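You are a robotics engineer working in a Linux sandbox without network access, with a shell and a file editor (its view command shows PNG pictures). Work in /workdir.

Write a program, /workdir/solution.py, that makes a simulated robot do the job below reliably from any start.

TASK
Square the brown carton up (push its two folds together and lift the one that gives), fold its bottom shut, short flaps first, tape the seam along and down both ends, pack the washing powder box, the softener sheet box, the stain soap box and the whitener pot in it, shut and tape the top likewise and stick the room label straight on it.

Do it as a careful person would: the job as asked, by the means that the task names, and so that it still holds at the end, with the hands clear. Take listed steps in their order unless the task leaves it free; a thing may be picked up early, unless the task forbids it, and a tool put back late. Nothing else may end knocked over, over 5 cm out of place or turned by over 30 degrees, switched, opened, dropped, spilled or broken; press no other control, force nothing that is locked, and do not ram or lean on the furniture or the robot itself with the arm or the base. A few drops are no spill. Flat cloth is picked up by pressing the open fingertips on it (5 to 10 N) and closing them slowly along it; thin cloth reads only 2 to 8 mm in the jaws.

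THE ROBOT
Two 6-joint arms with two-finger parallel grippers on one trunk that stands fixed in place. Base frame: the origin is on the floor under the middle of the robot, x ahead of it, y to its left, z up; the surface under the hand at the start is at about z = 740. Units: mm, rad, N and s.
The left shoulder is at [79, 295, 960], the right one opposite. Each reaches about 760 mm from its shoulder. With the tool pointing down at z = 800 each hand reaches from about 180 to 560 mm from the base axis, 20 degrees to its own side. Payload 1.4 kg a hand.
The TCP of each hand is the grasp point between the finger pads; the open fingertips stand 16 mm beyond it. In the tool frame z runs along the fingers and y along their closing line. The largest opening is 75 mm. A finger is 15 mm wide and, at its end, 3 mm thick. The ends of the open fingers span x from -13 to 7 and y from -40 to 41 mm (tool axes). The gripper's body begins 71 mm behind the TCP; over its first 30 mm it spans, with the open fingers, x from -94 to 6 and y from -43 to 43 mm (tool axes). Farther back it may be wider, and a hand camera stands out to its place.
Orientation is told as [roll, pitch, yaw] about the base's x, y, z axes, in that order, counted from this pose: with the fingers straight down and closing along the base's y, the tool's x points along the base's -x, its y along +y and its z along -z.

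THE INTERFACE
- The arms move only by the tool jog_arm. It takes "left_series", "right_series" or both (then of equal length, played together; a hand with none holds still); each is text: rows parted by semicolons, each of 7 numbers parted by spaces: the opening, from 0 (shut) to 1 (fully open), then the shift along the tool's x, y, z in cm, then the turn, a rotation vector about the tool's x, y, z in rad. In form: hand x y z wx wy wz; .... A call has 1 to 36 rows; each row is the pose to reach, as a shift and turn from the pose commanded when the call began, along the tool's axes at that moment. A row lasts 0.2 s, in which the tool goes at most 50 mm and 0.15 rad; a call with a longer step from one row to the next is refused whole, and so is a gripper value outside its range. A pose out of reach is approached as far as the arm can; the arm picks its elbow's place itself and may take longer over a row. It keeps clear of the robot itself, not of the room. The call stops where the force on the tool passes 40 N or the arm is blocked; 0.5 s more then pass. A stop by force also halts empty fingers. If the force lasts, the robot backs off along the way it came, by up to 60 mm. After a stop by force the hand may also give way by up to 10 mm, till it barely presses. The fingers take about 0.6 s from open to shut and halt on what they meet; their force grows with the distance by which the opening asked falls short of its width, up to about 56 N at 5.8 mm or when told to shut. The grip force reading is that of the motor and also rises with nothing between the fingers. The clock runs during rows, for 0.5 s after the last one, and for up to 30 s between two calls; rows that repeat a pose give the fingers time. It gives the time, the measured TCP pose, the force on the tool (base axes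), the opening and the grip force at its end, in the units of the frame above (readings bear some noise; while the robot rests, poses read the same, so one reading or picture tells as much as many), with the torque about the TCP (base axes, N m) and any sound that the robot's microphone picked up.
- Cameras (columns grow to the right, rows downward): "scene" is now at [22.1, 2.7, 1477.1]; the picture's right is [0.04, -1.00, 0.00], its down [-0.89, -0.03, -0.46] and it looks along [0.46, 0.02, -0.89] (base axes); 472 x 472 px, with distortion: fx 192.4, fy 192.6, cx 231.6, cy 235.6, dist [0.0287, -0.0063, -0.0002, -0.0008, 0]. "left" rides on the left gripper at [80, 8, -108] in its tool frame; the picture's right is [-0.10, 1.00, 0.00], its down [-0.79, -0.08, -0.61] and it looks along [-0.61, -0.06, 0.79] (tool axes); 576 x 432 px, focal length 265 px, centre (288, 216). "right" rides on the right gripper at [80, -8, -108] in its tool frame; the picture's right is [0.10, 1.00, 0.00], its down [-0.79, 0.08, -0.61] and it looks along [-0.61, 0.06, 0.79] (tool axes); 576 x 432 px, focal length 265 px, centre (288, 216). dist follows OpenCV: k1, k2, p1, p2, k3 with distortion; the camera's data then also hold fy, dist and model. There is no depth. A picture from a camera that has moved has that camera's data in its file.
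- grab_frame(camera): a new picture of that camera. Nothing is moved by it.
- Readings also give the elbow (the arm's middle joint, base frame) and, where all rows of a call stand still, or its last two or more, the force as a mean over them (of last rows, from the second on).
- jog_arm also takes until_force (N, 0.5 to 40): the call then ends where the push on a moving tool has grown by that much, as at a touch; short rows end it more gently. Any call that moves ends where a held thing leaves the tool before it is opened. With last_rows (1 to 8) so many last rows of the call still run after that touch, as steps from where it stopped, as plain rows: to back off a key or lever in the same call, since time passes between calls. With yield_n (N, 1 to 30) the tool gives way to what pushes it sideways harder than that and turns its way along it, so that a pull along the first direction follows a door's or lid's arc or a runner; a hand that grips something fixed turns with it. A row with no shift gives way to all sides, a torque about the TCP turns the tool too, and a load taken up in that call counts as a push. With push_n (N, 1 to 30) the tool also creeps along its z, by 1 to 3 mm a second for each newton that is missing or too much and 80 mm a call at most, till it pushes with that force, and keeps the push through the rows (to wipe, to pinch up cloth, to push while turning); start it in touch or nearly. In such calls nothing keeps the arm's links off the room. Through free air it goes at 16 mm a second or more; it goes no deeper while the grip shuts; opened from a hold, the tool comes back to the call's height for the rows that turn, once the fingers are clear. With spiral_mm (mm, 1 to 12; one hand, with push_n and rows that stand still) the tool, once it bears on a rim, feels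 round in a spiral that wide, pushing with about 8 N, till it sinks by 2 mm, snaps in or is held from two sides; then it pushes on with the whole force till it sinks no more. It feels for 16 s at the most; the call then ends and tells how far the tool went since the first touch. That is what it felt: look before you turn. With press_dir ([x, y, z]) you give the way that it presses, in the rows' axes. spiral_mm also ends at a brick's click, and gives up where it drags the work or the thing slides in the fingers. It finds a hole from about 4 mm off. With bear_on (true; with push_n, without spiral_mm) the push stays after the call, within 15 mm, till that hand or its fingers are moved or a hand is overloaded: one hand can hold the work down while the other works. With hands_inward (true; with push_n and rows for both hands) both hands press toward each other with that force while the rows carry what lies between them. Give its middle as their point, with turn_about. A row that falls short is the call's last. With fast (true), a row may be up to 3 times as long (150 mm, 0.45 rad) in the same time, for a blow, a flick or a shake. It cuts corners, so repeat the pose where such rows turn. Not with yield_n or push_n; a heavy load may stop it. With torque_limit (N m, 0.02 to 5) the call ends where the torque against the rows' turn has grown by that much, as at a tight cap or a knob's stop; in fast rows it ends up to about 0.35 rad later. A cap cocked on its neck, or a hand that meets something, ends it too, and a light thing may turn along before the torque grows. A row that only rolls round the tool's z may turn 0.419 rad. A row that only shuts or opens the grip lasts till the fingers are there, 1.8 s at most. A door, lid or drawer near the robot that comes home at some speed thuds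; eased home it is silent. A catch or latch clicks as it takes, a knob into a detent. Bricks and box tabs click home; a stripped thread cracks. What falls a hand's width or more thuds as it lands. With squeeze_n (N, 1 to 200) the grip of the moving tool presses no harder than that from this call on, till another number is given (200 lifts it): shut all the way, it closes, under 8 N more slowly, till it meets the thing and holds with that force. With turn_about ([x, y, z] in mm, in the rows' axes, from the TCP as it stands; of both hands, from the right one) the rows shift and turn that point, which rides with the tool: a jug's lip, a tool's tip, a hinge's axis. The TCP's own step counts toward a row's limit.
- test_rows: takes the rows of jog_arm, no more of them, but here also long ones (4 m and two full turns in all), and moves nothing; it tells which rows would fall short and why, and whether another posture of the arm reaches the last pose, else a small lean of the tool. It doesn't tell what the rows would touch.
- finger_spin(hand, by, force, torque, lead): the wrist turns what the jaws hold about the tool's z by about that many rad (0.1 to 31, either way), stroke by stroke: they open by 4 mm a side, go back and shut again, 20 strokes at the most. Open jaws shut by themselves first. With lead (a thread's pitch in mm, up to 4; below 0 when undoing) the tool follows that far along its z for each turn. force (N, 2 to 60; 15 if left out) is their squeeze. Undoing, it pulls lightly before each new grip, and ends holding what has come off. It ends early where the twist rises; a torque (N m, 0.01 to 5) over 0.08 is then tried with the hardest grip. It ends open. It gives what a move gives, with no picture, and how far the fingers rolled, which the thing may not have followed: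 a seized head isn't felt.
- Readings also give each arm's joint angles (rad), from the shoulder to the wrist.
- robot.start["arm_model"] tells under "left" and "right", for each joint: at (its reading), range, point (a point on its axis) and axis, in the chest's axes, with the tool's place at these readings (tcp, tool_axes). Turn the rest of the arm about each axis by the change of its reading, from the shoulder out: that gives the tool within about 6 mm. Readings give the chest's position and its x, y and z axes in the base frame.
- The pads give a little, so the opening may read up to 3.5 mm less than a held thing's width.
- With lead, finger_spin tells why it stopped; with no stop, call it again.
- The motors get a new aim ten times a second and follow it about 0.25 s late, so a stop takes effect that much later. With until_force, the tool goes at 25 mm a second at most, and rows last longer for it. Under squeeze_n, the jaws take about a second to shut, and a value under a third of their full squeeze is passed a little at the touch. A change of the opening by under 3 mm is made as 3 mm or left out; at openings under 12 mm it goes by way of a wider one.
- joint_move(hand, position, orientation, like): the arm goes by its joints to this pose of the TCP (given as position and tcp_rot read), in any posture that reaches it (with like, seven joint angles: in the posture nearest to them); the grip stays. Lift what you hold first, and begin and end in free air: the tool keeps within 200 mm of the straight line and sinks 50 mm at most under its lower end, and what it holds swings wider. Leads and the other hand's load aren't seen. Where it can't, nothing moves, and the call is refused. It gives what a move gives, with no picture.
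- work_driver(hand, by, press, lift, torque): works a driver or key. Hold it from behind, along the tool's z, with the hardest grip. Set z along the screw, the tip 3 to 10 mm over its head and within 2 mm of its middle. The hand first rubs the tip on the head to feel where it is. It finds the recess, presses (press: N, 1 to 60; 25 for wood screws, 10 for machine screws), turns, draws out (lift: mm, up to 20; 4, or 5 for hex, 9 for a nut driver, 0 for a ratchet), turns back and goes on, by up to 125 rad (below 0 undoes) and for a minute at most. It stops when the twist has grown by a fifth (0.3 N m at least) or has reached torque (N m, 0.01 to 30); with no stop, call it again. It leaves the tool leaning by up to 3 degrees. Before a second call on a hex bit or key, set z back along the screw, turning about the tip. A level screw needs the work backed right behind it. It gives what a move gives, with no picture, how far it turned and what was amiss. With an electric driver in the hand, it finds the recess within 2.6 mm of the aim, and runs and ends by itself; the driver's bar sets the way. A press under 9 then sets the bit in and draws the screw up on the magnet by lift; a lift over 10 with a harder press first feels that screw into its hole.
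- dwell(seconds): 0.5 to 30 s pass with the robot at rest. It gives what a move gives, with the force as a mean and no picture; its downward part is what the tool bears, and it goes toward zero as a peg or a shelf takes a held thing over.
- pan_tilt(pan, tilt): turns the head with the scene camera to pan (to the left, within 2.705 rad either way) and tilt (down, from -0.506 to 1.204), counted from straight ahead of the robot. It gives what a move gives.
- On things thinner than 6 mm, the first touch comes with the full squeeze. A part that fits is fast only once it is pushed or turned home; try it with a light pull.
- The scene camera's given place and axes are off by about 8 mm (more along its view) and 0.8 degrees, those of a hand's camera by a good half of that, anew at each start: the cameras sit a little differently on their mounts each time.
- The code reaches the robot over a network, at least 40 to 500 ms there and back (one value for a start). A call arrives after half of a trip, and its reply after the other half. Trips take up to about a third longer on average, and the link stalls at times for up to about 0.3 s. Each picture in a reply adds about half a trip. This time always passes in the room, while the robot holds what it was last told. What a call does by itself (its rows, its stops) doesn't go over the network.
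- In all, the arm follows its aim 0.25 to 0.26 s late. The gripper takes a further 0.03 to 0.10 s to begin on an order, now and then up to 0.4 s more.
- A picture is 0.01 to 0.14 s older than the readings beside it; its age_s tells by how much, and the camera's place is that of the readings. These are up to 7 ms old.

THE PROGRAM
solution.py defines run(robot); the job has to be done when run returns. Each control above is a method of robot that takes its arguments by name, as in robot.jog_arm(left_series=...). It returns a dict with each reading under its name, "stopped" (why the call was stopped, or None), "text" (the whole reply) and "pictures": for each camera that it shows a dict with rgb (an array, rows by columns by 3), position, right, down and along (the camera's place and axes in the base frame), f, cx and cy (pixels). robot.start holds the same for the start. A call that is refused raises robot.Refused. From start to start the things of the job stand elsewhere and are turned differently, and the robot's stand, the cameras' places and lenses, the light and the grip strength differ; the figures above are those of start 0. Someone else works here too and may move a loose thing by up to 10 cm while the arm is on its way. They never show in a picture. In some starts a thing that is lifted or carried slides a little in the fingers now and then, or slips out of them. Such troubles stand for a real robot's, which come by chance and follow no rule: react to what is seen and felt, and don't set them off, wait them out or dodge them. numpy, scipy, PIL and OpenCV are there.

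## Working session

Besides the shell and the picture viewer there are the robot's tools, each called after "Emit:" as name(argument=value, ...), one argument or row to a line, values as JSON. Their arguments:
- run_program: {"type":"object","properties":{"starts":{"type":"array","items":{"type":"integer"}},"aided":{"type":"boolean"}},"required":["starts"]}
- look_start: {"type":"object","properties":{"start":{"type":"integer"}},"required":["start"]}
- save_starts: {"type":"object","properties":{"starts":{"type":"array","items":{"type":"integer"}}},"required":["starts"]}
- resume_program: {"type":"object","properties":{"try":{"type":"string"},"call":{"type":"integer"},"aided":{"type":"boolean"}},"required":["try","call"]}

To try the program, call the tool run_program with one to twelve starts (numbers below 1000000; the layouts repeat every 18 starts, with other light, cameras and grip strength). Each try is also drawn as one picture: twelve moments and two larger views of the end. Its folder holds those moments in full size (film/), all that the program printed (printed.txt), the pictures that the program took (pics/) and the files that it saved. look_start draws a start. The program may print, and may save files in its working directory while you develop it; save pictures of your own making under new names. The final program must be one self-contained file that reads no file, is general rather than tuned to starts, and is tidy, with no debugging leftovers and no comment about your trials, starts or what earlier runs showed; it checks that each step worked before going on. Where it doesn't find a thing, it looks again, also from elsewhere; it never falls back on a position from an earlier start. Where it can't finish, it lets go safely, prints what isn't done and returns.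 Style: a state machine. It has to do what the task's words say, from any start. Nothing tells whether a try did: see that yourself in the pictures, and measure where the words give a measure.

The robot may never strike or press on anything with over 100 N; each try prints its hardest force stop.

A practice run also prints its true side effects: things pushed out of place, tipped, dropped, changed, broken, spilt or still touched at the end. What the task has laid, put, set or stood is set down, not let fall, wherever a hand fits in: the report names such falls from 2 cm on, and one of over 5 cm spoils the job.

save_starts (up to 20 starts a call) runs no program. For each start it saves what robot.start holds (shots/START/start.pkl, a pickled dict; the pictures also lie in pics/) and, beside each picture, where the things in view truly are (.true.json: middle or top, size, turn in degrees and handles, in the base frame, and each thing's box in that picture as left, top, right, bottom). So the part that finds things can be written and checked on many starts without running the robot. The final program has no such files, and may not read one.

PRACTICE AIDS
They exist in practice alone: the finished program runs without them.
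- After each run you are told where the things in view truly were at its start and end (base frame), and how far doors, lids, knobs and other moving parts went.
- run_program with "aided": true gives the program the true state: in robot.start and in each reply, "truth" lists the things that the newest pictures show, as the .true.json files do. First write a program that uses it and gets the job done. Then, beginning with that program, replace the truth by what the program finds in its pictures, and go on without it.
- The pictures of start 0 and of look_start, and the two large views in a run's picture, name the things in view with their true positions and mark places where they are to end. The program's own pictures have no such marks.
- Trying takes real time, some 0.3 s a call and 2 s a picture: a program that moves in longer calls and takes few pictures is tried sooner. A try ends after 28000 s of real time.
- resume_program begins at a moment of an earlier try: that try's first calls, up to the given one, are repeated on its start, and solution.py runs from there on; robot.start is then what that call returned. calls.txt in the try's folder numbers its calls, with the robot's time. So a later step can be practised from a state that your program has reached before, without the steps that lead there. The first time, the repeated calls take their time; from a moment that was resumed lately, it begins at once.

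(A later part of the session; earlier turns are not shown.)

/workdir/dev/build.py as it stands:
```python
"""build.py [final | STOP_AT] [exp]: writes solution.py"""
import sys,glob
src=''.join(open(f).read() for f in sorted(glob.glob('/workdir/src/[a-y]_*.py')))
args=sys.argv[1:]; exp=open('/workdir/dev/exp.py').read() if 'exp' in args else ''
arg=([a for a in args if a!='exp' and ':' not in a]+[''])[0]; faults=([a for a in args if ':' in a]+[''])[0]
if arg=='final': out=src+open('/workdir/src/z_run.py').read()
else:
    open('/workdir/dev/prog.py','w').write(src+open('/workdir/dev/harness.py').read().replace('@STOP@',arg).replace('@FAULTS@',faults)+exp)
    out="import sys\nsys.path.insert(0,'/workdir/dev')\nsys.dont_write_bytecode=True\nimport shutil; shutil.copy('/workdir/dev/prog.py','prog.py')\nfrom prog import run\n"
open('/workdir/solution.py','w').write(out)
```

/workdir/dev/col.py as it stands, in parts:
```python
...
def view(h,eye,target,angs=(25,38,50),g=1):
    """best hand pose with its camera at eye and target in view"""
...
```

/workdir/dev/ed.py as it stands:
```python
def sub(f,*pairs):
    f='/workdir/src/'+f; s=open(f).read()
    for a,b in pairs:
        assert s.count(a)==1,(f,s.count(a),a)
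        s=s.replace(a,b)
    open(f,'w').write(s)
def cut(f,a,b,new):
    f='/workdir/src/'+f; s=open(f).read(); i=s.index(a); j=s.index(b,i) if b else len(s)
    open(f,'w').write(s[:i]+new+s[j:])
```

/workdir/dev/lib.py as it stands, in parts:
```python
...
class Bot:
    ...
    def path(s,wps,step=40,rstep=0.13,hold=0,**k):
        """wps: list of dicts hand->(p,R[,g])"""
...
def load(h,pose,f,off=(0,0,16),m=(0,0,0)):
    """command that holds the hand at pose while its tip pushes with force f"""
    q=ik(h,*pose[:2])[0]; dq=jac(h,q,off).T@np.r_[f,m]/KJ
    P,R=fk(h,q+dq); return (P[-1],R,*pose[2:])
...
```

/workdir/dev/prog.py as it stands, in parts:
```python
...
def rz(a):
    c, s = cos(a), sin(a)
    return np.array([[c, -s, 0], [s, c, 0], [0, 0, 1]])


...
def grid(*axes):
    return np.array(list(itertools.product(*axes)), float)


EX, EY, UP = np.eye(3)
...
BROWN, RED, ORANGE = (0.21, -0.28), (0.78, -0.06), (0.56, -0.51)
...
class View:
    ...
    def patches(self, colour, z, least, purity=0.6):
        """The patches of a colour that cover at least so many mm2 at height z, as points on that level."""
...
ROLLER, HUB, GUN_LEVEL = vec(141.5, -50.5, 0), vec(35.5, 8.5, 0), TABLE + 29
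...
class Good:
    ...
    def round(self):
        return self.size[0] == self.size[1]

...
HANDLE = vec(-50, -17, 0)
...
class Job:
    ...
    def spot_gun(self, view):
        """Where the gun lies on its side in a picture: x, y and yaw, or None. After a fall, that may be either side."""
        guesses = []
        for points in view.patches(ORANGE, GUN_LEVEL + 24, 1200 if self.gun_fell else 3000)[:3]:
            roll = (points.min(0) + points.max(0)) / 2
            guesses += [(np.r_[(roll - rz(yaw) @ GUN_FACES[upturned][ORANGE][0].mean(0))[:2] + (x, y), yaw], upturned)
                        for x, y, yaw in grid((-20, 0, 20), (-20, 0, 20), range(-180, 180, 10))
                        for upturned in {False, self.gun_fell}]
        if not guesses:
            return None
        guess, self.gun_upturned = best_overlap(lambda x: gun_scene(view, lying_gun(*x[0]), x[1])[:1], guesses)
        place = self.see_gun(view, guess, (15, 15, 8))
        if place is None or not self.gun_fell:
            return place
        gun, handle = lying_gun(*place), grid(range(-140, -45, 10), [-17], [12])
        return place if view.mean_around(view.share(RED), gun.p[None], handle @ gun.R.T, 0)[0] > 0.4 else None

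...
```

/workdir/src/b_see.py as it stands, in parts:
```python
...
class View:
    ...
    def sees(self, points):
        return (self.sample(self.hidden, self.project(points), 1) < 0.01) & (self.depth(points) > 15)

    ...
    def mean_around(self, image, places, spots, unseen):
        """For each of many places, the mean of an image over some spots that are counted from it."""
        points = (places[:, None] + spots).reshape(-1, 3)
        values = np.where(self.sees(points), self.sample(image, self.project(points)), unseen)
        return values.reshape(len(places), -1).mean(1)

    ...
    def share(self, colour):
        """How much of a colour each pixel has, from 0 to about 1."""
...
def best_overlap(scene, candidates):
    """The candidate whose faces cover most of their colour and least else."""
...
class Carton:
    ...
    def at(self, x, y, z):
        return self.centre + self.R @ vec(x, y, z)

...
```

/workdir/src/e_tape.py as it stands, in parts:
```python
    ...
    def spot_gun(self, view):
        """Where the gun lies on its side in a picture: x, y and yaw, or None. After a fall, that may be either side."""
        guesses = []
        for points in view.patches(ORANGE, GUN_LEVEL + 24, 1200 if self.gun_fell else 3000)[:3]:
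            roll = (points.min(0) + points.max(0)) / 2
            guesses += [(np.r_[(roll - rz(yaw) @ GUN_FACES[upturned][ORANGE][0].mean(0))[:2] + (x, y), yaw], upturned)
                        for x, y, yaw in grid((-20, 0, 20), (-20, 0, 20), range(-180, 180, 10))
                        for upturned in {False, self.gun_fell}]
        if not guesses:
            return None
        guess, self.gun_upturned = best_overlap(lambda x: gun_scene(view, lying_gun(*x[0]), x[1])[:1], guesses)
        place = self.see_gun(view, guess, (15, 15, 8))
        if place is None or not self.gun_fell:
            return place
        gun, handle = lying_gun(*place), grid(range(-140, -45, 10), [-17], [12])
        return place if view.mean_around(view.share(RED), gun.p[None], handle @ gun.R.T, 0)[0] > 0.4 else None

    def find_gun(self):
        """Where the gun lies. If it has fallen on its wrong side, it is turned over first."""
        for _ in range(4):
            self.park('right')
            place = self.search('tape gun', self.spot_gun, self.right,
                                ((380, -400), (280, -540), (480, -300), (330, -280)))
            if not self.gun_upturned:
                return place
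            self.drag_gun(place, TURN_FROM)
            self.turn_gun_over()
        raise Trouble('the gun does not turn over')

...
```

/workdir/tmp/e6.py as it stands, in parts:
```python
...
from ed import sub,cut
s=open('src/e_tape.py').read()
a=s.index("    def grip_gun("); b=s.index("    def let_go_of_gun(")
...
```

View /workdir/tmp/o.png

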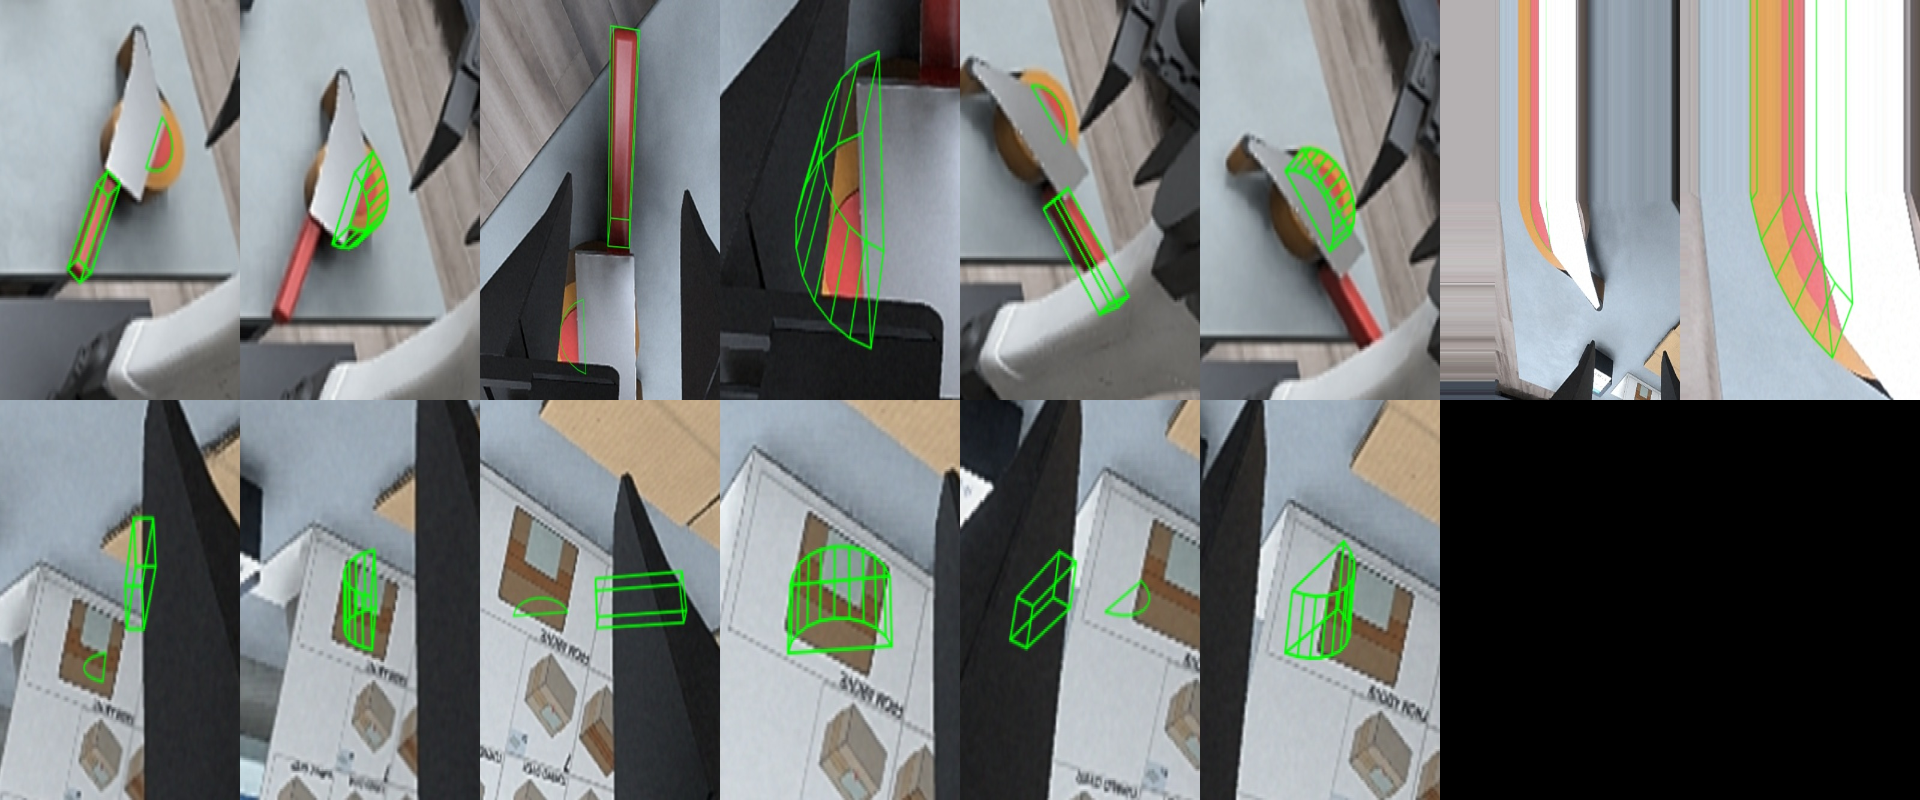

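```bash
cd /workdir && cat > tmp/g6.py <<'E'
import sys,pickle; sys.path.insert(0,'dev')
from prog import *
ims=[]
for n in ('136_scene','138_right','140_right','142_right','144_right'):
    v=pickle.load(open(f'runs/159_start87/view_{n}.pkl','rb'))
    print(n,[(p.mean(0).round(),round(cv2.contourArea(cv2.convexHull(p[:,:2].astype(np.float32))))) for p in v.patches(ORANGE,GUN_LEVEL+24,600)])
    im=v.rgb.astype(np.uint8)[...,::-1].copy(); im[v.hidden>0]//=2
    ims.append(cv2.resize(im,(576,432)))
ims.append(ims[0]*0)
cv2.imwrite('tmp/o.png',np.vstack([np.hstack(ims[:3]),np.hstack(ims[3:])]))
E
python tmp/g6.py; grep -n "def best_overlap" -A16 src/b_see.py
```

```text
224:def best_overlap(scene, candidates):
225-    """The candidate whose faces cover most of their colour and least else."""
226-    def gain(x):
227-        total = 0.0
228-        for view, faces, colour in scene(x):
229-            inside = (view.paint(faces) > view.hidden)
230-            total += (view.share(colour)[inside] - 0.5).sum() / view.focal[0] ** 2
231-        return total
232-    return max(candidates, key=gain)
233-
234-
235-def fingertips(views):
236-    """The pixels of the two open fingertips, which stay dark in all pictures of one hand's camera."""
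237-    brightest = np.max([view.rgb.mean(2) for view in views], axis=0)
238-    tips = []
239-    for left in (175, 321):
240-        window = brightest[150:225, left:left + 80]Traceback (most recent call last):
  File "/workdir/tmp/g6.py", line 6, in <module>
    print(n,[(p.mean(0).round(),round(cv2.contourArea(cv2.convexHull(p[:,:2].astype(np.float32))))) for p in v.patches(ORANGE,GUN_LEVEL+24,600)])
                                                                                                             ^^^^^^^^^
AttributeError: 'tuple' object has no attribute 'patches'
```

View /workdir/tmp/o.png

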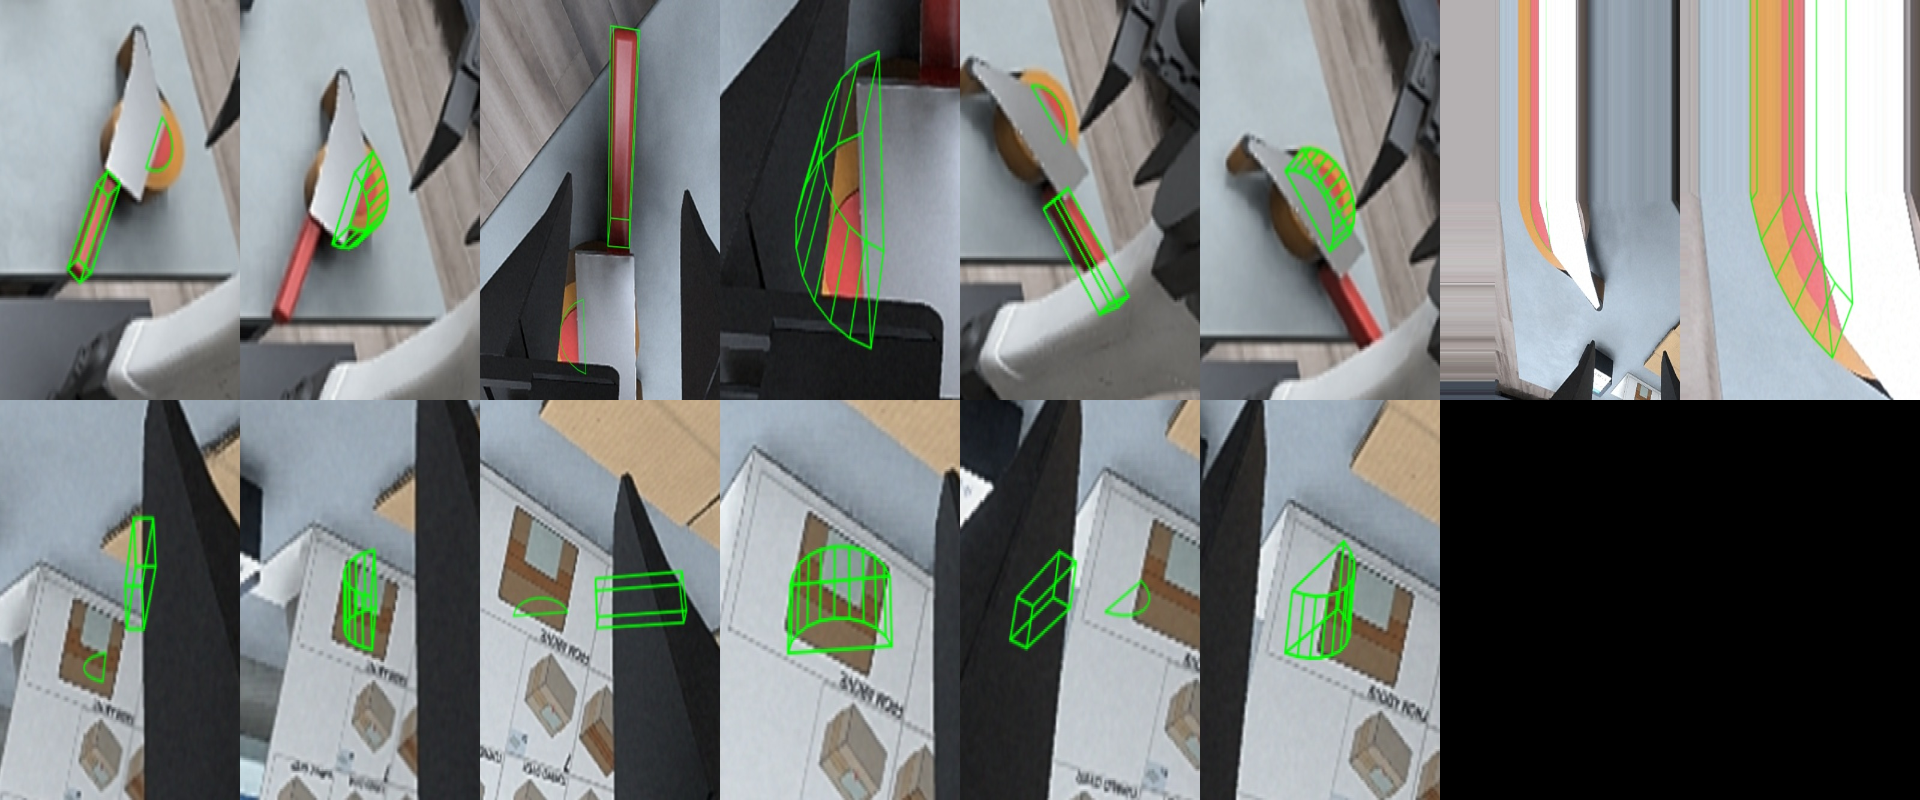

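```bash
cd /workdir && sed -i "s/,'rb'))$/,'rb'))[0]/" tmp/g6.py && python tmp/g6.py
```

```text
136_scene [(array([ 372., -595.,  793.]), 2521), (array([ 638., -126.,  793.]), 1933), (array([ 314., -511.,  793.]), 1904), (array([787.,  24., 793.]), 937)]
138_right [(array([ 617., -154.,  793.]), 3549), (array([ 381., -605.,  793.]), 1807)]
140_right [(array([ 606., -165.,  793.]), 3694)]
142_right [(array([ 629., -143.,  793.]), 3208)]
144_right [(array([ 619., -145.,  793.]), 3904), (array([ 373., -469.,  793.]), 1071), (array([622.,  25., 793.]), 917)]
```

View /workdir/tmp/o.png

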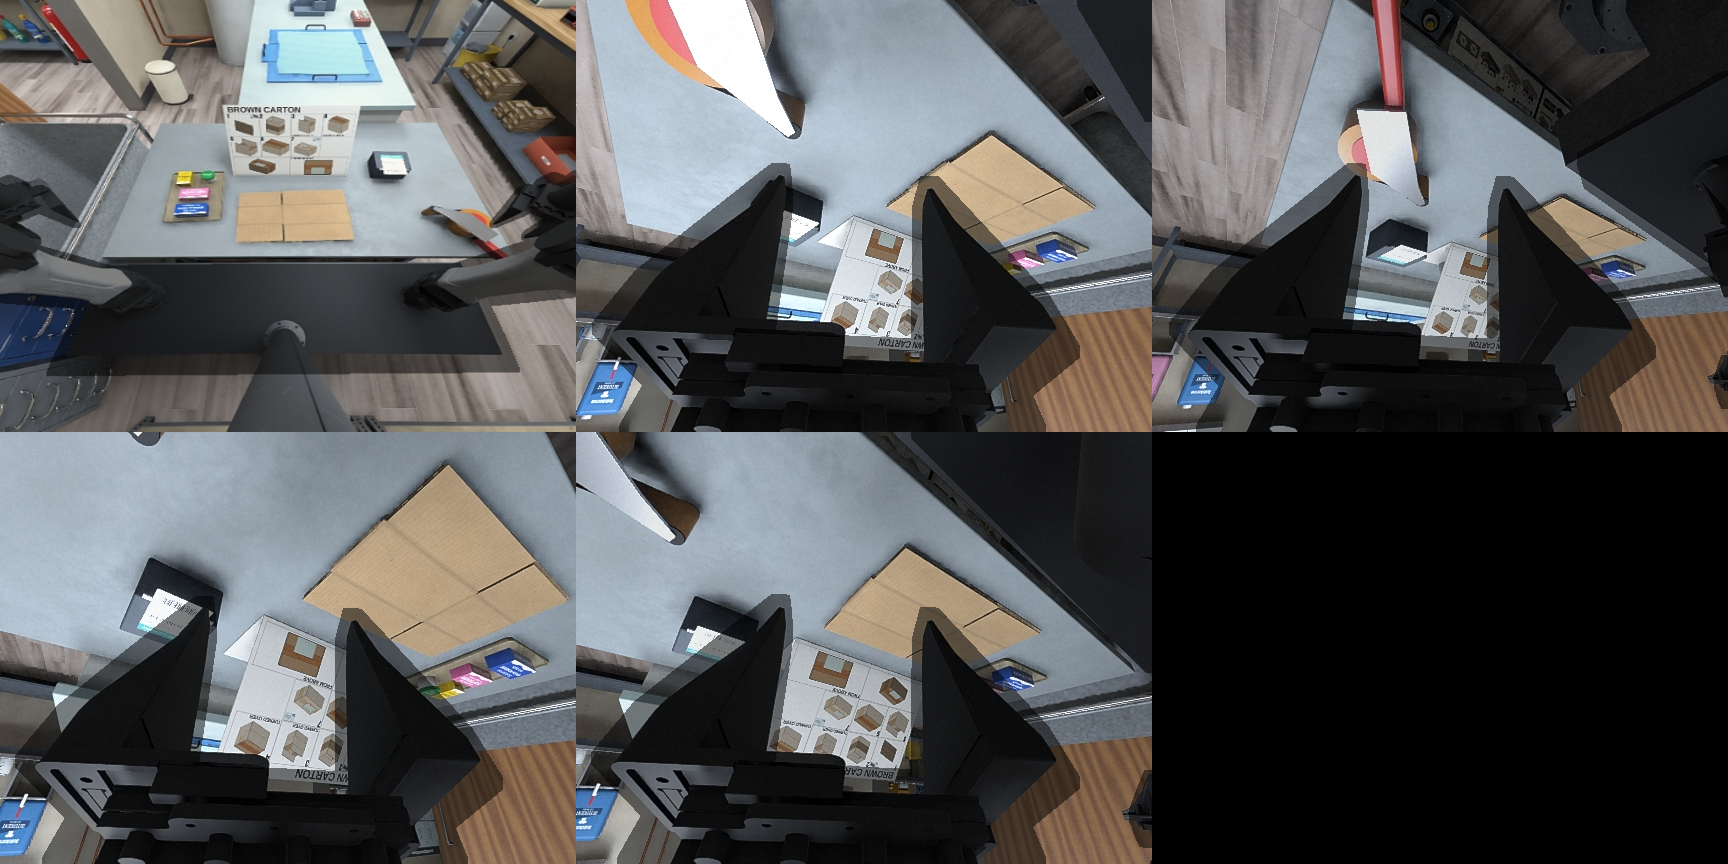

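```bash
cd /workdir && cat > tmp/e1.py <<'E'
import sys; sys.path.insert(0,'dev')
from ed import sub,cut
cut('e_tape.py',"        for points in view.patches(ORANGE, GUN_LEVEL + 24, 1200","        if not guesses:",
"""        for upturned in {False, self.gun_fell}:
            colour, least, mark = (RED, 1000, HANDLE - 45 * EX) if upturned else (ORANGE, 3000, HUB)
            for points in view.patches(colour, GUN_LEVEL + 24, least)[:3]:
                middle = (points.min(0) + points.max(0)) / 2
                guesses += [(np.r_[(middle - rz(yaw) @ mark)[:2] + (x, y), yaw], upturned)
                            for x, y, yaw in grid((-20, 0, 20), (-20, 0, 20), range(-180, 180, 10))]
""")
sub('e_tape.py',("handle @ gun.R.T, 0)[0] > 0.4","handle @ gun.R.T, 0.25)[0] > 0.4"))
E
python tmp/e1.py && python dev/build.py exp && cat > tmp/g7.py <<'E'
import sys,pickle,glob,time; sys.path.insert(0,'dev')
import prog
from prog import *
class J(Job):
    def __init__(s): s.gun_fell=True; s.gun_upturned=False
j=J()
import os; os.chdir('/workdir/tmp')
for f in sorted(glob.glob('../runs/159_start87/view_*pkl')+glob.glob('../runs/158_start87/view_*pkl')):
    d=pickle.load(open(f,'rb')); v=d[0]; t=time.time()
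    try: r=j.spot_gun(v)
    except Exception as e: r=repr(e)
    g=[t for t in d[1] if 'gun' in t['name']] if isinstance(d[1],list) else None
    print(f[8:],r if r is None or isinstance(r,str) else r.round(),j.gun_upturned,round(time.time()-t,1),g and (np.round(g[0]['centre']),g[0]['yaw'],g[0].get('tilt')))
E
python tmp/g7.py 2>&1 | grep -v "fit see" | cut -c1-170; rm -f tmp/fit_*
```

```text
158_start87/view_093_scene.pkl [ 387. -425.   54.] False 0.4 (array([ 382., -426.,  769.]), 54.0, 0)
158_start87/view_095_right.pkl [ 388. -427.   54.] False 0.4 (array([ 382., -426.,  769.]), 54.0, 0)
158_start87/view_107_right.pkl [ 217. -353.  148.] True 0.4 (array([ 395., -423.,  769.]), -32.0, 0)
158_start87/view_110_right.pkl None True 0.6 (array([ 395., -423.,  769.]), -33.0, 0)
158_start87/view_112_right.pkl [ 435. -411.  -31.] True 0.5 (array([ 402., -405.,  772.]), -34.0, 5)
158_start87/view_114_right.pkl [ 369. -456.  -21.] True 0.4 (array([ 309., -484.,  872.]), -16.0, 89)
158_start87/view_116_right.pkl None True 0.3 (array([ 297., -522.,  792.]), -32.0, 157)
158_start87/view_120_scene.pkl [ 333. -474.  -37.] True 0.2 (array([ 307., -500.,  767.]), -36.0, 176)
158_start87/view_121_scene.pkl [ 333. -474.  -37.] True 0.2 (array([ 307., -500.,  767.]), -36.0, 176)
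158_start87/view_123_right.pkl [ 152. -400.  146.] True 0.3 (array([ 307., -500.,  767.]), -36.0, 176)
158_start87/view_127_scene.pkl [ 333. -474.  -37.] True 0.2 (array([ 307., -500.,  767.]), -36.0, 176)
158_start87/view_129_scene.pkl [ 333. -474.  -37.] True 0.2 (array([ 307., -500.,  767.]), -36.0, 176)
158_start87/view_131_right.pkl [ 329. -479.  -34.] True 0.3 (array([ 307., -500.,  767.]), -36.0, 176)
158_start87/view_133_right.pkl [ 329. -474.  -33.] True 0.5 (array([ 307., -500.,  767.]), -36.0, 176)
158_start87/view_135_right.pkl [ 331. -478.  -36.] True 0.2 (array([ 307., -500.,  767.]), -36.0, 176)
158_start87/view_148_right.pkl [ 362. -437.  -16.] True 0.2 (array([ 349., -466.,  767.]), -16.0, 176)
158_start87/view_155_scene.pkl [ 366. -436.  -17.] True 0.2 (array([ 349., -466.,  767.]), -15.0, 176)
158_start87/view_157_scene.pkl [ 364. -434.  -16.] True 0.2 (array([ 349., -466.,  767.]), -15.0, 176)
158_start87/view_159_right.pkl [ 362. -440.  -14.] True 0.4 (array([ 349., -466.,  767.]), -15.0, 176)
158_start87/view_161_right.pkl [ 360. -436.  -14.] True 0.5 (array([ 349., -466.,  767.]), -15.0, 176)
158_start87/view_163_right.pkl [ 360. -436.  -15.] True 0.2 (array([ 349., -466.,  767.]), -15.0, 176)
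158_start87/view_175_right.pkl [ 363. -436.  -18.] True 0.3 (array([ 352., -465.,  767.]), -18.0, 176)
158_start87/view_178_right.pkl [ 191. -410.  158.] True 0.2 (array([ 352., -465.,  767.]), -18.0, 176)
158_start87/view_180_right.pkl [ 182. -479. -179.] True 0.2 (array([ 353., -476.,  769.]), -5.0, 178)
158_start87/view_186_scene.pkl [ 421. -368.   -5.] False 0.4 (array([ 415., -368.,  769.]), -5.0, 0)
158_start87/view_188_right.pkl [ 224. -389. -185.] True 0.3 (array([ 415., -368.,  769.]), -5.0, 0)
158_start87/view_199_scene.pkl [ 388. -428.   55.] False 0.4 (array([ 383., -428.,  769.]), 55.0, 0)
159_start87/view_093_scene.pkl [ 387. -425.   55.] False 0.4 (array([ 382., -426.,  769.]), 54.0, 0)
159_start87/view_095_right.pkl [ 388. -427.   54.] False 0.4 (array([ 382., -426.,  769.]), 54.0, 0)
159_start87/view_106_right.pkl [ 413. -437.  -32.] False 0.4 (array([ 407., -432.,  769.]), -33.0, 0)
159_start87/view_109_right.pkl [ 250. -360.  144.] True 0.6 (array([ 407., -432.,  769.]), -33.0, 0)
159_start87/view_111_right.pkl [ 437. -428.  -34.] True 0.5 (array([ 411., -416.,  772.]), -33.0, 4)
159_start87/view_113_right.pkl None True 0.4 (array([ 318., -487.,  869.]), -16.0, 89)
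159_start87/view_115_right.pkl None True 0.3 (array([ 306., -526.,  791.]), -33.0, 158)
159_start87/view_119_scene.pkl [ 344. -476.  -39.] True 0.3 (array([ 319., -502.,  767.]), -39.0, 176)
159_start87/view_120_scene.pkl [ 345. -477.  -39.] True 0.3 (array([ 319., -502.,  767.]), -39.0, 176)
159_start87/view_122_right.pkl [ 340. -476.  -38.] True 0.2 (array([ 319., -502.,  767.]), -39.0, 176)
159_start87/view_134_scene.pkl None True 0.2 (array([ 309., -583.,  767.]), 32.0, 174)
159_start87/view_136_scene.pkl None True 0.2 (array([ 309., -583.,  767.]), 32.0, 174)
159_start87/view_138_right.pkl None False 0.2 (array([ 309., -583.,  767.]), 32.0, 174)
159_start87/view_140_right.pkl [ 149. -679. -150.] True 0.3 (array([ 309., -583.,  767.]), 32.0, 174)
159_start87/view_142_right.pkl None False 0.2 (array([ 309., -583.,  767.]), 32.0, 174)
159_start87/view_144_right.pkl None False 0.2 (array([ 309., -583.,  767.]), 32.0, 174)
159_start87/view_148_scene.pkl None False 0.1 (array([ 309., -583.,  767.]), 32.0, 174)
159_start87/view_150_scene.pkl None True 0.3 (array([ 309., -583.,  767.]), 32.0, 174)
159_start87/view_152_right.pkl None False 0.2 (array([ 309., -583.,  767.]), 32.0, 174)
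159_start87/view_154_right.pkl [ 149. -680. -150.] True 0.3 (array([ 309., -583.,  767.]), 32.0, 174)
159_start87/view_156_right.pkl None False 0.2 (array([ 309., -583.,  767.]), 32.0, 174)
159_start87/view_158_right.pkl None False 0.2 (array([ 309., -583.,  767.]), 32.0, 174)
159_start87/view_162_scene.pkl None False 0.0 (array([ 309., -583.,  767.]), 32.0, 174)
```

```bash
cd /workdir && cat > tmp/e1.py <<'E'
import sys; sys.path.insert(0,'dev')
from ed import sub,cut
sub('b_see.py',("def best_overlap(scene, candidates):","def best_overlap(scene, candidates, purity=0.5):"),("(view.share(colour)[inside] - 0.5)","(view.share(colour)[inside] - purity)"))
sub('e_tape.py',("""x[1])[:1], guesses)
""","""x[1])[:1], guesses,
                                                0.2 if self.gun_fell else 0.5)
"""))
E
python tmp/e1.py && python dev/build.py exp && python tmp/g7.py 2>&1 | grep -v "fit see" | cut -c1-170 | sed 's/_start87.view//; s/array//; s/.pkl//'; rm -f tmp/fit_*
```

```text
158_093_scene [ 387. -425.   54.] False 0.4 (([ 382., -426.,  769.]), 54.0, 0)
158_095_right [ 388. -427.   54.] False 0.4 (([ 382., -426.,  769.]), 54.0, 0)
158_107_right [ 401. -429.  -32.] False 0.4 (([ 395., -423.,  769.]), -32.0, 0)
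158_110_right None True 0.8 (([ 395., -423.,  769.]), -33.0, 0)
158_112_right [ 436. -411.  -31.] True 0.5 (([ 402., -405.,  772.]), -34.0, 5)
158_114_right [ 363. -453.  -21.] True 0.4 (([ 309., -484.,  872.]), -16.0, 89)
158_116_right None True 0.3 (([ 297., -522.,  792.]), -32.0, 157)
158_120_scene [ 333. -474.  -37.] True 0.2 (([ 307., -500.,  767.]), -36.0, 176)
158_121_scene [ 333. -474.  -37.] True 0.2 (([ 307., -500.,  767.]), -36.0, 176)
158_123_right [ 329. -479.  -35.] True 0.3 (([ 307., -500.,  767.]), -36.0, 176)
158_127_scene [ 333. -474.  -37.] True 0.2 (([ 307., -500.,  767.]), -36.0, 176)
158_129_scene [ 333. -474.  -37.] True 0.2 (([ 307., -500.,  767.]), -36.0, 176)
158_131_right [ 329. -479.  -34.] True 0.3 (([ 307., -500.,  767.]), -36.0, 176)
158_133_right [ 329. -474.  -33.] True 0.5 (([ 307., -500.,  767.]), -36.0, 176)
158_135_right [ 331. -478.  -36.] True 0.2 (([ 307., -500.,  767.]), -36.0, 176)
158_148_right [ 362. -437.  -16.] True 0.2 (([ 349., -466.,  767.]), -16.0, 176)
158_155_scene [ 366. -436.  -17.] True 0.2 (([ 349., -466.,  767.]), -15.0, 176)
158_157_scene [ 364. -434.  -16.] True 0.2 (([ 349., -466.,  767.]), -15.0, 176)
158_159_right [ 362. -440.  -14.] True 0.4 (([ 349., -466.,  767.]), -15.0, 176)
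158_161_right [ 360. -436.  -14.] True 0.4 (([ 349., -466.,  767.]), -15.0, 176)
158_163_right [ 360. -436.  -15.] True 0.2 (([ 349., -466.,  767.]), -15.0, 176)
158_175_right [ 363. -436.  -18.] True 0.3 (([ 352., -465.,  767.]), -18.0, 176)
158_178_right [ 190. -411.  158.] True 0.2 (([ 352., -465.,  767.]), -18.0, 176)
158_180_right [ 182. -479. -179.] True 0.2 (([ 353., -476.,  769.]), -5.0, 178)
158_186_scene [ 421. -368.   -5.] False 0.4 (([ 415., -368.,  769.]), -5.0, 0)
158_188_right [ 224. -389. -185.] True 0.3 (([ 415., -368.,  769.]), -5.0, 0)
158_199_scene [ 388. -428.   55.] False 0.4 (([ 383., -428.,  769.]), 55.0, 0)
159_093_scene [ 387. -425.   55.] False 0.4 (([ 382., -426.,  769.]), 54.0, 0)
159_095_right [ 388. -427.   54.] False 0.4 (([ 382., -426.,  769.]), 54.0, 0)
159_106_right [ 413. -437.  -32.] False 0.4 (([ 407., -432.,  769.]), -33.0, 0)
159_109_right [ 250. -360.  144.] True 0.9 (([ 407., -432.,  769.]), -33.0, 0)
159_111_right [ 437. -428.  -34.] True 0.5 (([ 411., -416.,  772.]), -33.0, 4)
159_113_right None True 0.4 (([ 318., -487.,  869.]), -16.0, 89)
159_115_right None True 0.3 (([ 306., -526.,  791.]), -33.0, 158)
159_119_scene [ 344. -476.  -39.] True 0.3 (([ 319., -502.,  767.]), -39.0, 176)
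159_120_scene [ 345. -476.  -39.] True 0.3 (([ 319., -502.,  767.]), -39.0, 176)
159_122_right [ 340. -476.  -38.] True 0.2 (([ 319., -502.,  767.]), -39.0, 176)
159_134_scene [ 298. -547.   24.] True 0.2 (([ 309., -583.,  767.]), 32.0, 174)
159_136_scene [ 299. -547.   24.] True 0.2 (([ 309., -583.,  767.]), 32.0, 174)
159_138_right None False 0.2 (([ 309., -583.,  767.]), 32.0, 174)
159_140_right [ 298. -556.   30.] True 0.3 (([ 309., -583.,  767.]), 32.0, 174)
159_142_right None False 0.3 (([ 309., -583.,  767.]), 32.0, 174)
159_144_right None False 0.2 (([ 309., -583.,  767.]), 32.0, 174)
159_148_scene None False 0.0 (([ 309., -583.,  767.]), 32.0, 174)
159_150_scene [ 298. -547.   24.] True 0.2 (([ 309., -583.,  767.]), 32.0, 174)
159_152_right None False 0.2 (([ 309., -583.,  767.]), 32.0, 174)
159_154_right [ 297. -556.   30.] True 0.3 (([ 309., -583.,  767.]), 32.0, 174)
159_156_right None False 0.2 (([ 309., -583.,  767.]), 32.0, 174)
159_158_right None False 0.2 (([ 309., -583.,  767.]), 32.0, 174)
159_162_scene None False 0.0 (([ 309., -583.,  767.]), 32.0, 174)
```

```bash
cd /workdir && grep -n "^HUB\|HUB," src/b_see.py | head -3; cat > tmp/e1.py <<'E'
import sys; sys.path.insert(0,'dev')
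from ed import sub,cut
cut('e_tape.py',"        return place if view.mean_around(view.share(RED)","\n    def find_gun",
"""        redness = view.mean_around(view.share(RED), gun.p[None], handle @ gun.R.T, 0.25)[0]
        return place if redness > 0.4 and view.sees(gun.at(HUB - 25 * EY)).all() else None
""")
E
python tmp/e1.py && python dev/build.py exp && python tmp/g7.py 2>&1 | grep -v "fit see" | cut -c1-170 | sed 's/_start87.view//; s/array//; s/.pkl//' | grep "_right"; rm -f tmp/fit_*
```

```text
290:ROLLER, HUB, GUN_LEVEL = vec(141.5, -50.5, 0), vec(35.5, 8.5, 0), TABLE + 29
291:GUN_FACES = gun_faces(HUB, slice(24), -27), gun_faces(HUB - 51 * EY, slice(13, 24), -38)
292:GUN_POINTS = np.vstack([disc(centre, radius, z)[::2] for centre, radius in ((HUB, 54), (ROLLER, 12)) for z in (-29, 29)]
158_095_right [ 388. -427.   54.] False 0.4 (([ 382., -426.,  769.]), 54.0, 0)
158_107_right [ 401. -429.  -32.] False 0.4 (([ 395., -423.,  769.]), -32.0, 0)
158_110_right None True 0.8 (([ 395., -423.,  769.]), -33.0, 0)
158_112_right [ 436. -411.  -31.] True 0.6 (([ 402., -405.,  772.]), -34.0, 5)
158_114_right [ 363. -453.  -21.] True 0.4 (([ 309., -484.,  872.]), -16.0, 89)
158_116_right None True 0.3 (([ 297., -522.,  792.]), -32.0, 157)
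158_123_right [ 329. -479.  -35.] True 0.3 (([ 307., -500.,  767.]), -36.0, 176)
158_131_right [ 329. -479.  -34.] True 0.3 (([ 307., -500.,  767.]), -36.0, 176)
158_133_right [ 329. -474.  -33.] True 0.4 (([ 307., -500.,  767.]), -36.0, 176)
158_135_right [ 331. -478.  -36.] True 0.2 (([ 307., -500.,  767.]), -36.0, 176)
158_148_right [ 362. -437.  -16.] True 0.2 (([ 349., -466.,  767.]), -16.0, 176)
158_159_right [ 362. -440.  -14.] True 0.4 (([ 349., -466.,  767.]), -15.0, 176)
158_161_right [ 360. -436.  -14.] True 0.5 (([ 349., -466.,  767.]), -15.0, 176)
158_163_right [ 360. -436.  -15.] True 0.2 (([ 349., -466.,  767.]), -15.0, 176)
158_175_right [ 363. -436.  -18.] True 0.3 (([ 352., -465.,  767.]), -18.0, 176)
158_178_right None True 0.2 (([ 352., -465.,  767.]), -18.0, 176)
158_180_right None True 0.2 (([ 353., -476.,  769.]), -5.0, 178)
158_188_right None True 0.3 (([ 415., -368.,  769.]), -5.0, 0)
159_095_right [ 388. -427.   54.] False 0.4 (([ 382., -426.,  769.]), 54.0, 0)
159_106_right [ 413. -437.  -32.] False 0.4 (([ 407., -432.,  769.]), -33.0, 0)
159_109_right None True 0.6 (([ 407., -432.,  769.]), -33.0, 0)
159_111_right [ 437. -428.  -34.] True 0.7 (([ 411., -416.,  772.]), -33.0, 4)
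159_113_right None True 0.5 (([ 318., -487.,  869.]), -16.0, 89)
159_115_right None True 0.3 (([ 306., -526.,  791.]), -33.0, 158)
159_122_right [ 340. -476.  -38.] True 0.2 (([ 319., -502.,  767.]), -39.0, 176)
159_138_right None False 0.2 (([ 309., -583.,  767.]), 32.0, 174)
159_140_right [ 298. -556.   30.] True 0.3 (([ 309., -583.,  767.]), 32.0, 174)
159_142_right None False 0.4 (([ 309., -583.,  767.]), 32.0, 174)
159_144_right None False 0.2 (([ 309., -583.,  767.]), 32.0, 174)
159_152_right None False 0.2 (([ 309., -583.,  767.]), 32.0, 174)
159_154_right [ 297. -556.   30.] True 0.3 (([ 309., -583.,  767.]), 32.0, 174)
159_156_right None False 0.2 (([ 309., -583.,  767.]), 32.0, 174)
159_158_right None False 0.2 (([ 309., -583.,  767.]), 32.0, 174)
```

Emit:
resume_program(
  try="153_start87",
  call=91,
  aided=true,
)

```text
start 87: the program ran to its end; ended at 339 s after 85 calls; force stops 0; side effects: none; picture: runs/160_start87/film.png
truly, at the start (base frame, mm): brown carton middle [435.0, -13.0, 742.0], turned -88.0 degrees; washing powder box middle [415.0, 300.0, 760.0], turned -87.0 degrees; brown carton inside top [393.0, -14.0, 818.0], turned -88.0 degrees; softener sheet box middle [500.0, 305.0, 757.0], turned -87.0 degrees; stain soap box middle [588.0, 353.0, 757.0], turned -87.0 degrees; whitener pot middle [593.0, 267.0, 764.0], turned -87.0 degrees; room label middle [624.0, -381.0, 815.0], turned -94.0 degrees; brown carton front bottom flap middle [349.0, -16.0, 742.0], turned to 0.0 degrees (shut 90.0, open 0.0); brown carton back bottom flap middle [355.0, -166.0, 751.0], turned to 0.0 degrees (shut 90.0, open 0.0); brown carton left bottom flap middle [352.0, 19.0, 748.0], turned to 0.0 degrees (shut 90.0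, open 0.0); brown carton back wall middle [441.0, -162.0, 751.0], turned to 178.0 degrees (shut 90.0, open 0.0); brown carton left wall middle [434.0, 22.0, 748.0], turned to 2.0 degrees (shut 90.0, open 0.0); brown carton front top flap middle [522.0, -9.0, 742.0], turned to 0.0 degrees (shut 90.0, open 0.0); brown carton left top flap middle [516.0, 26.0, 748.0], turned to 0.0 degrees (shut 90.0, open 0.0); brown carton back top flap middle [528.0, -159.0, 751.0], turned to 0.0 degrees (shut 90.0, open 0.0); red tape gun middle [393.0, -385.0, 769.0], turned 8.0 degrees
truly, at the end (base frame, mm): washing powder box middle [415.0, 300.0, 760.0], turned -87.0 degrees; brown carton inside top [356.0, 42.0, 818.0], turned -88.0 degrees; softener sheet box middle [500.0, 305.0, 757.0], turned -87.0 degrees; stain soap box middle [588.0, 353.0, 757.0], turned -87.0 degrees; whitener pot middle [593.0, 267.0, 764.0], turned -87.0 degrees; room label middle [624.0, -381.0, 815.0], turned -94.0 degrees; red tape gun middle [380.0, -428.0, 769.0], turned 54.0 degrees; goods tray middle [503.0, 305.0, 746.0], turned -87.0 degrees; brown carton right bottom flap middle [321.0, -144.0, 744.0], turned to 0.0 degrees (shut 90.0, open 0.0)
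truly, parts that move: brown carton front bottom flap turns from 90 (shut) to 0 (open) degrees: 0 at the start, 0 to 0.1 on the way, 0.1 at the end; brown carton back bottom flap turns from 90 (shut) to 0 (open) degrees: 0 at the start, 0 to 0 on the way, 0 at the end; brown carton left bottom flap turns from 90 (shut) to 0 (open) degrees: 0 at the start, 0 to 0 on the way, 0 at the end; brown carton back wall turns from 90 (shut) to 0 (open) degrees: 178 at the start, 178 to 178 on the way, 178 at the end; brown carton left wall turns from 90 (shut) to 0 (open) degrees: 2 at the start, 2 to 2 on the way, 2 at the end; brown carton front top flap turns from 90 (shut) to 0 (open) degrees: 0 at the start, 0 to 0 on the way, 0 at the end; brown carton left top flap turns from 90 (shut) to 0 (open) degrees: 0 at the start, 0 to 0 on the way, 0 at the end; brown carton back top flap turns from 90 (shut) to 0 (open) degrees: 0 at the start, 0 to 0 on the way, 0 at the end
resume 153_start87/ck_091_survey.sig 0.0
119 gun[320,-500,767] y-39 t176 False
131 gun[308,-581,767] y31 t174 True
[ 427.9 -370.4   -2.7]
160 gun[421,-370,769] y-3 t0 False
176 gun[380,-428,769] y54 t0 False
survey@91 end@176 clock 339 real 173 gun[380,-428,769] y54 t0 TODO 7
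```

```bash
cd /workdir && cat src/f_turn.py; cat runs/153_start87/marks.txt | tr '\n' ' '; sed -n 385,425p src/d_job.py; cat runs/154_start145/printed.txt
```

```text
    # ------------------------------------------------------------ turning the carton over

    def look_at_carton(self, skew=0.01):
        """Find the carton from above, near to where it was or else farther off, and give the picture."""
        view = self.rig.snap('scene')
        for reach in (1, 4):
            steps = np.arange(-reach, reach + 1)
            carton, fit = self.see_carton([view], self.carton, (20, 20, 10, 0.01 if self.packed else skew),
                                          grid(30 * steps, 30 * steps, 12 * steps, [0]))
            if fit.good(0.35) and norm(carton.centre - self.carton.centre) < 45 * reach:
                self.carton = carton
                return view
        raise Trouble('the carton is not as it should be')

    def clamp(self, place, yaw, out=0, force=0):
        """The shut fingers of both hands on the long walls. They only hold there if they are nearly level."""
        aims = {}
        for name, arm in self.rig.arms.items():
            side = rz(yaw) @ EY * arm.side
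            R = frame(vec(0, -arm.side * cos(24), -sin(24)), UP) @ rz(10 * arm.side)
            options = [put(place + side * (SHORT / 2 + 6 + out), rz(turn) @ ry(-lean) @ R, CLOSED, -force * side)
                       for turn, lean in ((yaw, 60), (0, 60), (0, 53), (0, 45))]
            aims[name] = max(options, key=lambda aim: min(3, arm.room(aim)))
        return aims

    def tip_over(self):
        """Lift the carton's near end between both hands, and roll it over its far flap onto its far end."""
        rig = self.rig
        self.park('right')
        self.look_at_carton()
        axle, yaw = vec(-55, 0, -2), self.carton.yaw
        start, edge = self.carton.at(*axle), vec(LONG / 2 + CARD, 0, TABLE - STANDING)
        goal = vec(430, self.spot[1], TABLE + edge[0])
        foot = goal + ry(90) @ edge

        def rolled(angle, lift):
            return self.clamp(foot + ry(angle) @ (axle - edge) + lift * UP, -3, 0, CLAMP_FORCE)

        rig.travel(self.blocks(), **self.clamp(start + 70 * UP, yaw, 60))
        rig.move(hold=0, **self.clamp(start, yaw, 30))
        rig.follow(1, **{name: [aim] for name, aim in self.clamp(start, yaw, 10).items()})
        for aims in (*(self.clamp(start + rise * UP, yaw, 0, CLAMP_FORCE) for rise in (0, 30, 60, 80, 100)),
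                     rolled(58, 14), rolled(50, 6), *(rolled(angle, -5) for angle in (54, 63, 72, 81, 90))):
            rig.track(rows=4, pressing=True, **aims)
        end = foot + ry(90) @ (axle - edge)
        rig.move(rows=4, hold=0, **self.clamp(end, -3, 5))
        rig.move(rows=3, hold=0, **self.clamp(end + 10 * UP, -3, 70))
        self.stand_back()
        return self.check_turn

    def check_turn(self):
        """Go on from the way that the carton lies, which its dark mouth tells: on its end, upright or bottom up."""
        view, shut, rim = self.rig.snap('scene'), (90, 90, 90, 90), HEIGHT / 2 + FLAP

        def find(x, z, R):
            return self.see_carton([view], Carton(vec(x, self.spot[1], TABLE + z), R, lower=shut), (20, 20, 10, 0.01),
                                   grid(range(-90, 91, 30), range(-60, 61, 30), (-12, 0, 12), [0]))

        def light(*axes):
            return view.light(self.carton.centre + grid(*axes) @ self.carton.R.T)

        self.carton, fit = find(430, LONG / 2 + CARD, rz(-3) @ ry(-90))
        if fit.good(0.35) and light((65, 80), (-40, 0, 40), [rim]) < 0.6 * light([LONG / 2], (-50, 50), (0, 50, 100)):
            return self.turn_upright
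        self.carton, fit = find(420, LID, LEVEL)
        if fit.good(0.35) and light((-60, 0, 60), (-45, 0, 45), [rim]) < 0.6:
            return self.hold_far_flap
        self.carton = Carton(vec(*self.carton.centre[:2], STANDING), self.carton.R, upper=shut)
        raise Trouble('the carton did not turn over')

    def packing_place(self):
        place = self.free_place(vec(420, -20), (10, 40), [(-140, -115, 125, 115)])
        return replace(self.carton, centre=vec(*place, TABLE + LID), R=rz(-15))

    def turn_upright(self):
        """Take the carton by its upper flap and set it down on its taped bottom."""
        rig, tube, upright = self.rig, self.carton, self.packing_place()
        self.take_upper_flap(tube)
        self.swing_up(tube, replace(upright, centre=upright.centre + 35 * UP))
        rig.move(pace=15, right=self.flap_pinch(upright, PINCH))
        self.carton = upright
        self.look_at_carton()
        return self.bend_near_flap_out

    def hold_far_flap(self):
        """Take hold of the far flap of the upright carton, and draw the carton nearer if it stands far off."""
        rig, self.pinched_at = self.rig, 10
        rig.settings = dict(squeeze_n=200)
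        self.stand_back('left')
        self.look_at_carton()
        if self.right.room(self.flap_pinch(self.carton, PINCH, 0, 8)) > 55:
            self.pinch_far_flap()
        else:
            self.pinch_far_flap(-10)
            self.carton = self.packing_place()
            rig.move(pace=10, right=self.flap_pinch(self.carton, PINCH))
            self.look_at_carton()
        self.look_into_carton()
        return self.fold_short_top_flaps if self.packed else self.bend_near_flap_out

    def bend_near_flap_out(self):
        """Bend the near flap outward, so that the hand's camera has room over the carton."""
        rig = self.rig
        rig.travel(self.blocks(), left=self.over_flap(NEAR, 35, 105, CLOSED, -8))
        rig.move(left=self.over_flap(NEAR, 30, 56, CLOSED, -8), hold=0)
        way = [self.over_flap(NEAR, inward, up, CLOSED, -8, 6, -force) for inward, up, force in
               ((8, 56, 0), (-10, 55, 2), (-26, 49, 3), (-39, 39, 4), (-49, 24, 4), (-54, 6, 4), (-54, -12, 4))]
        self.work_against(self.right, way, repeats=1)
        rig.wait(3)
        rig.move(pace=25, left=[self.over_flap(NEAR, -45, 35, CLOSED, -8), self.over_flap(NEAR, -20, 105, CLOSED, -8)])
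        self.carton = replace(self.carton, upper=(-55, 0, 0, 0))
        self.let_go_of_flap()
        self.park('right')
        self.look_into_carton()
        if self.carton.upper[NEAR] > -35:
            raise Trouble('the near flap sprang back')
        return self.pick_good
get_ready@0 survey@5 calibrate@8 survey@33 place_flat@36 calibrate@44 survey@75 slide_gun_aside@78 survey@91 place_flat@94 open_carton@94 take_tube@118 stand_up@123 square_up@125 fold_short_flaps@135 fold_long_flaps@182 take_gun@199 tape_far_end@209 tape_seam@231 tape_near_end@259 lay_gun_down@276 after_taping@282 tip_over@282 check_turn@303 turn_upright@304 bend_near_flap_out@311 pick_good@328 stow_good@340 check_good@349 count_good@352 pick_good@352 stow_good@360 check_good@370 count_good@373 pick_good@373 stow_good@382 check_good@391 count_good@394 pick_good@394 stow_good@402 check_good@411 count_good@414 hold_far_flap@414 fold_short_top_flaps@424 fold_right_top_flap@464 fold_left_top_flap@483 take_gun@498 tape_far_end@508 tape_seam@529 tape_near_end@582 lay_gun_down@599 after_taping@606 return_gun@606 straighten_carton@619 take_label@625 stick_label@637 press_label@657
        start = best_overlap(lambda x: scene(x)[:len(views)], np.pad(around, ((0, 0), (0, len(flaps)))))
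        fit = fit_outlines(scene, start, (*spread, *[15] * len(flaps)), (16, 10, 7, 5, 3, 3)[2 - len(views):])
        return shape(fit.x), fit

    def flap_pinch(self, carton, gap, back=0.0, tilt=0.0):
        """The right hand's slanting hold on the upper far flap."""
        up = vec(sin(tilt), 0, cos(tilt))
        R = carton.R @ frame(EY * sin(55) - up * cos(55), -EY * cos(55) - up * sin(55))
        place = carton.flap_point(FAR, -47 * sin(0.7 * tilt), 47 * cos(0.7 * tilt), self.pinched_at)
        return put(place + carton.R @ up * back, R, gap, point=vec(0, 0, 10))

    def take_upper_flap(self, tube):
        """Pinch the flap that points at the robot from the top of the carton, which stands on an end."""
        rig, self.pinched_at = self.rig, 20
        rig.travel([LOW_THINGS] + tube.panels(), right=self.flap_pinch(tube, 60, 75, 22))
        rig.move(pace=15, right=self.flap_pinch(tube, 60, 0, 22))
        self.pinch_flap(self.right)

    def pinch_far_flap(self, tilt=8):
        """Pinch the upper far flap of the standing carton."""
        rig, carton = self.rig, self.carton
        rig.travel([LOW_THINGS] + carton.panels(), right=self.flap_pinch(carton, 60, 85, tilt))
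        rig.move(pace=20, hold=0, right=self.flap_pinch(carton, 60, 30, tilt))
        rig.follow(1, right=[self.flap_pinch(carton, 60, 0, tilt)])
        self.pinch_flap(self.right)

    def pinch_flap(self, arm):
        self.rig.move(rows=5, **{arm.name: replace(arm.aim, gap=PINCH)})
        self.check_pinch(arm)

    @staticmethod
    def check_pinch(arm):
        if arm.width < 1.6:
            raise Trouble(f'the flap is not in the {arm.name} hand')

    def swing_up(self, tube, hanging):
        """Turn the carton by a quarter turn, so that the flap in the right hand points up."""
        way = []
        for t in np.linspace(0, 1, 13)[1:]:
            centre = tube.centre + (hanging.centre - tube.centre) * t + UP * 40 * sin(180 * t) ** 0.6
hold_far_flap: the right hand cannot reach [557. -31. 922.]
hold_far_flap: the right hand cannot reach [556. -30. 922.]
hold_far_flap: the right hand cannot reach [556. -32. 922.]
bend_near_flap_out: the right hand cannot reach [556. -92. 950.]
The job is done.
```

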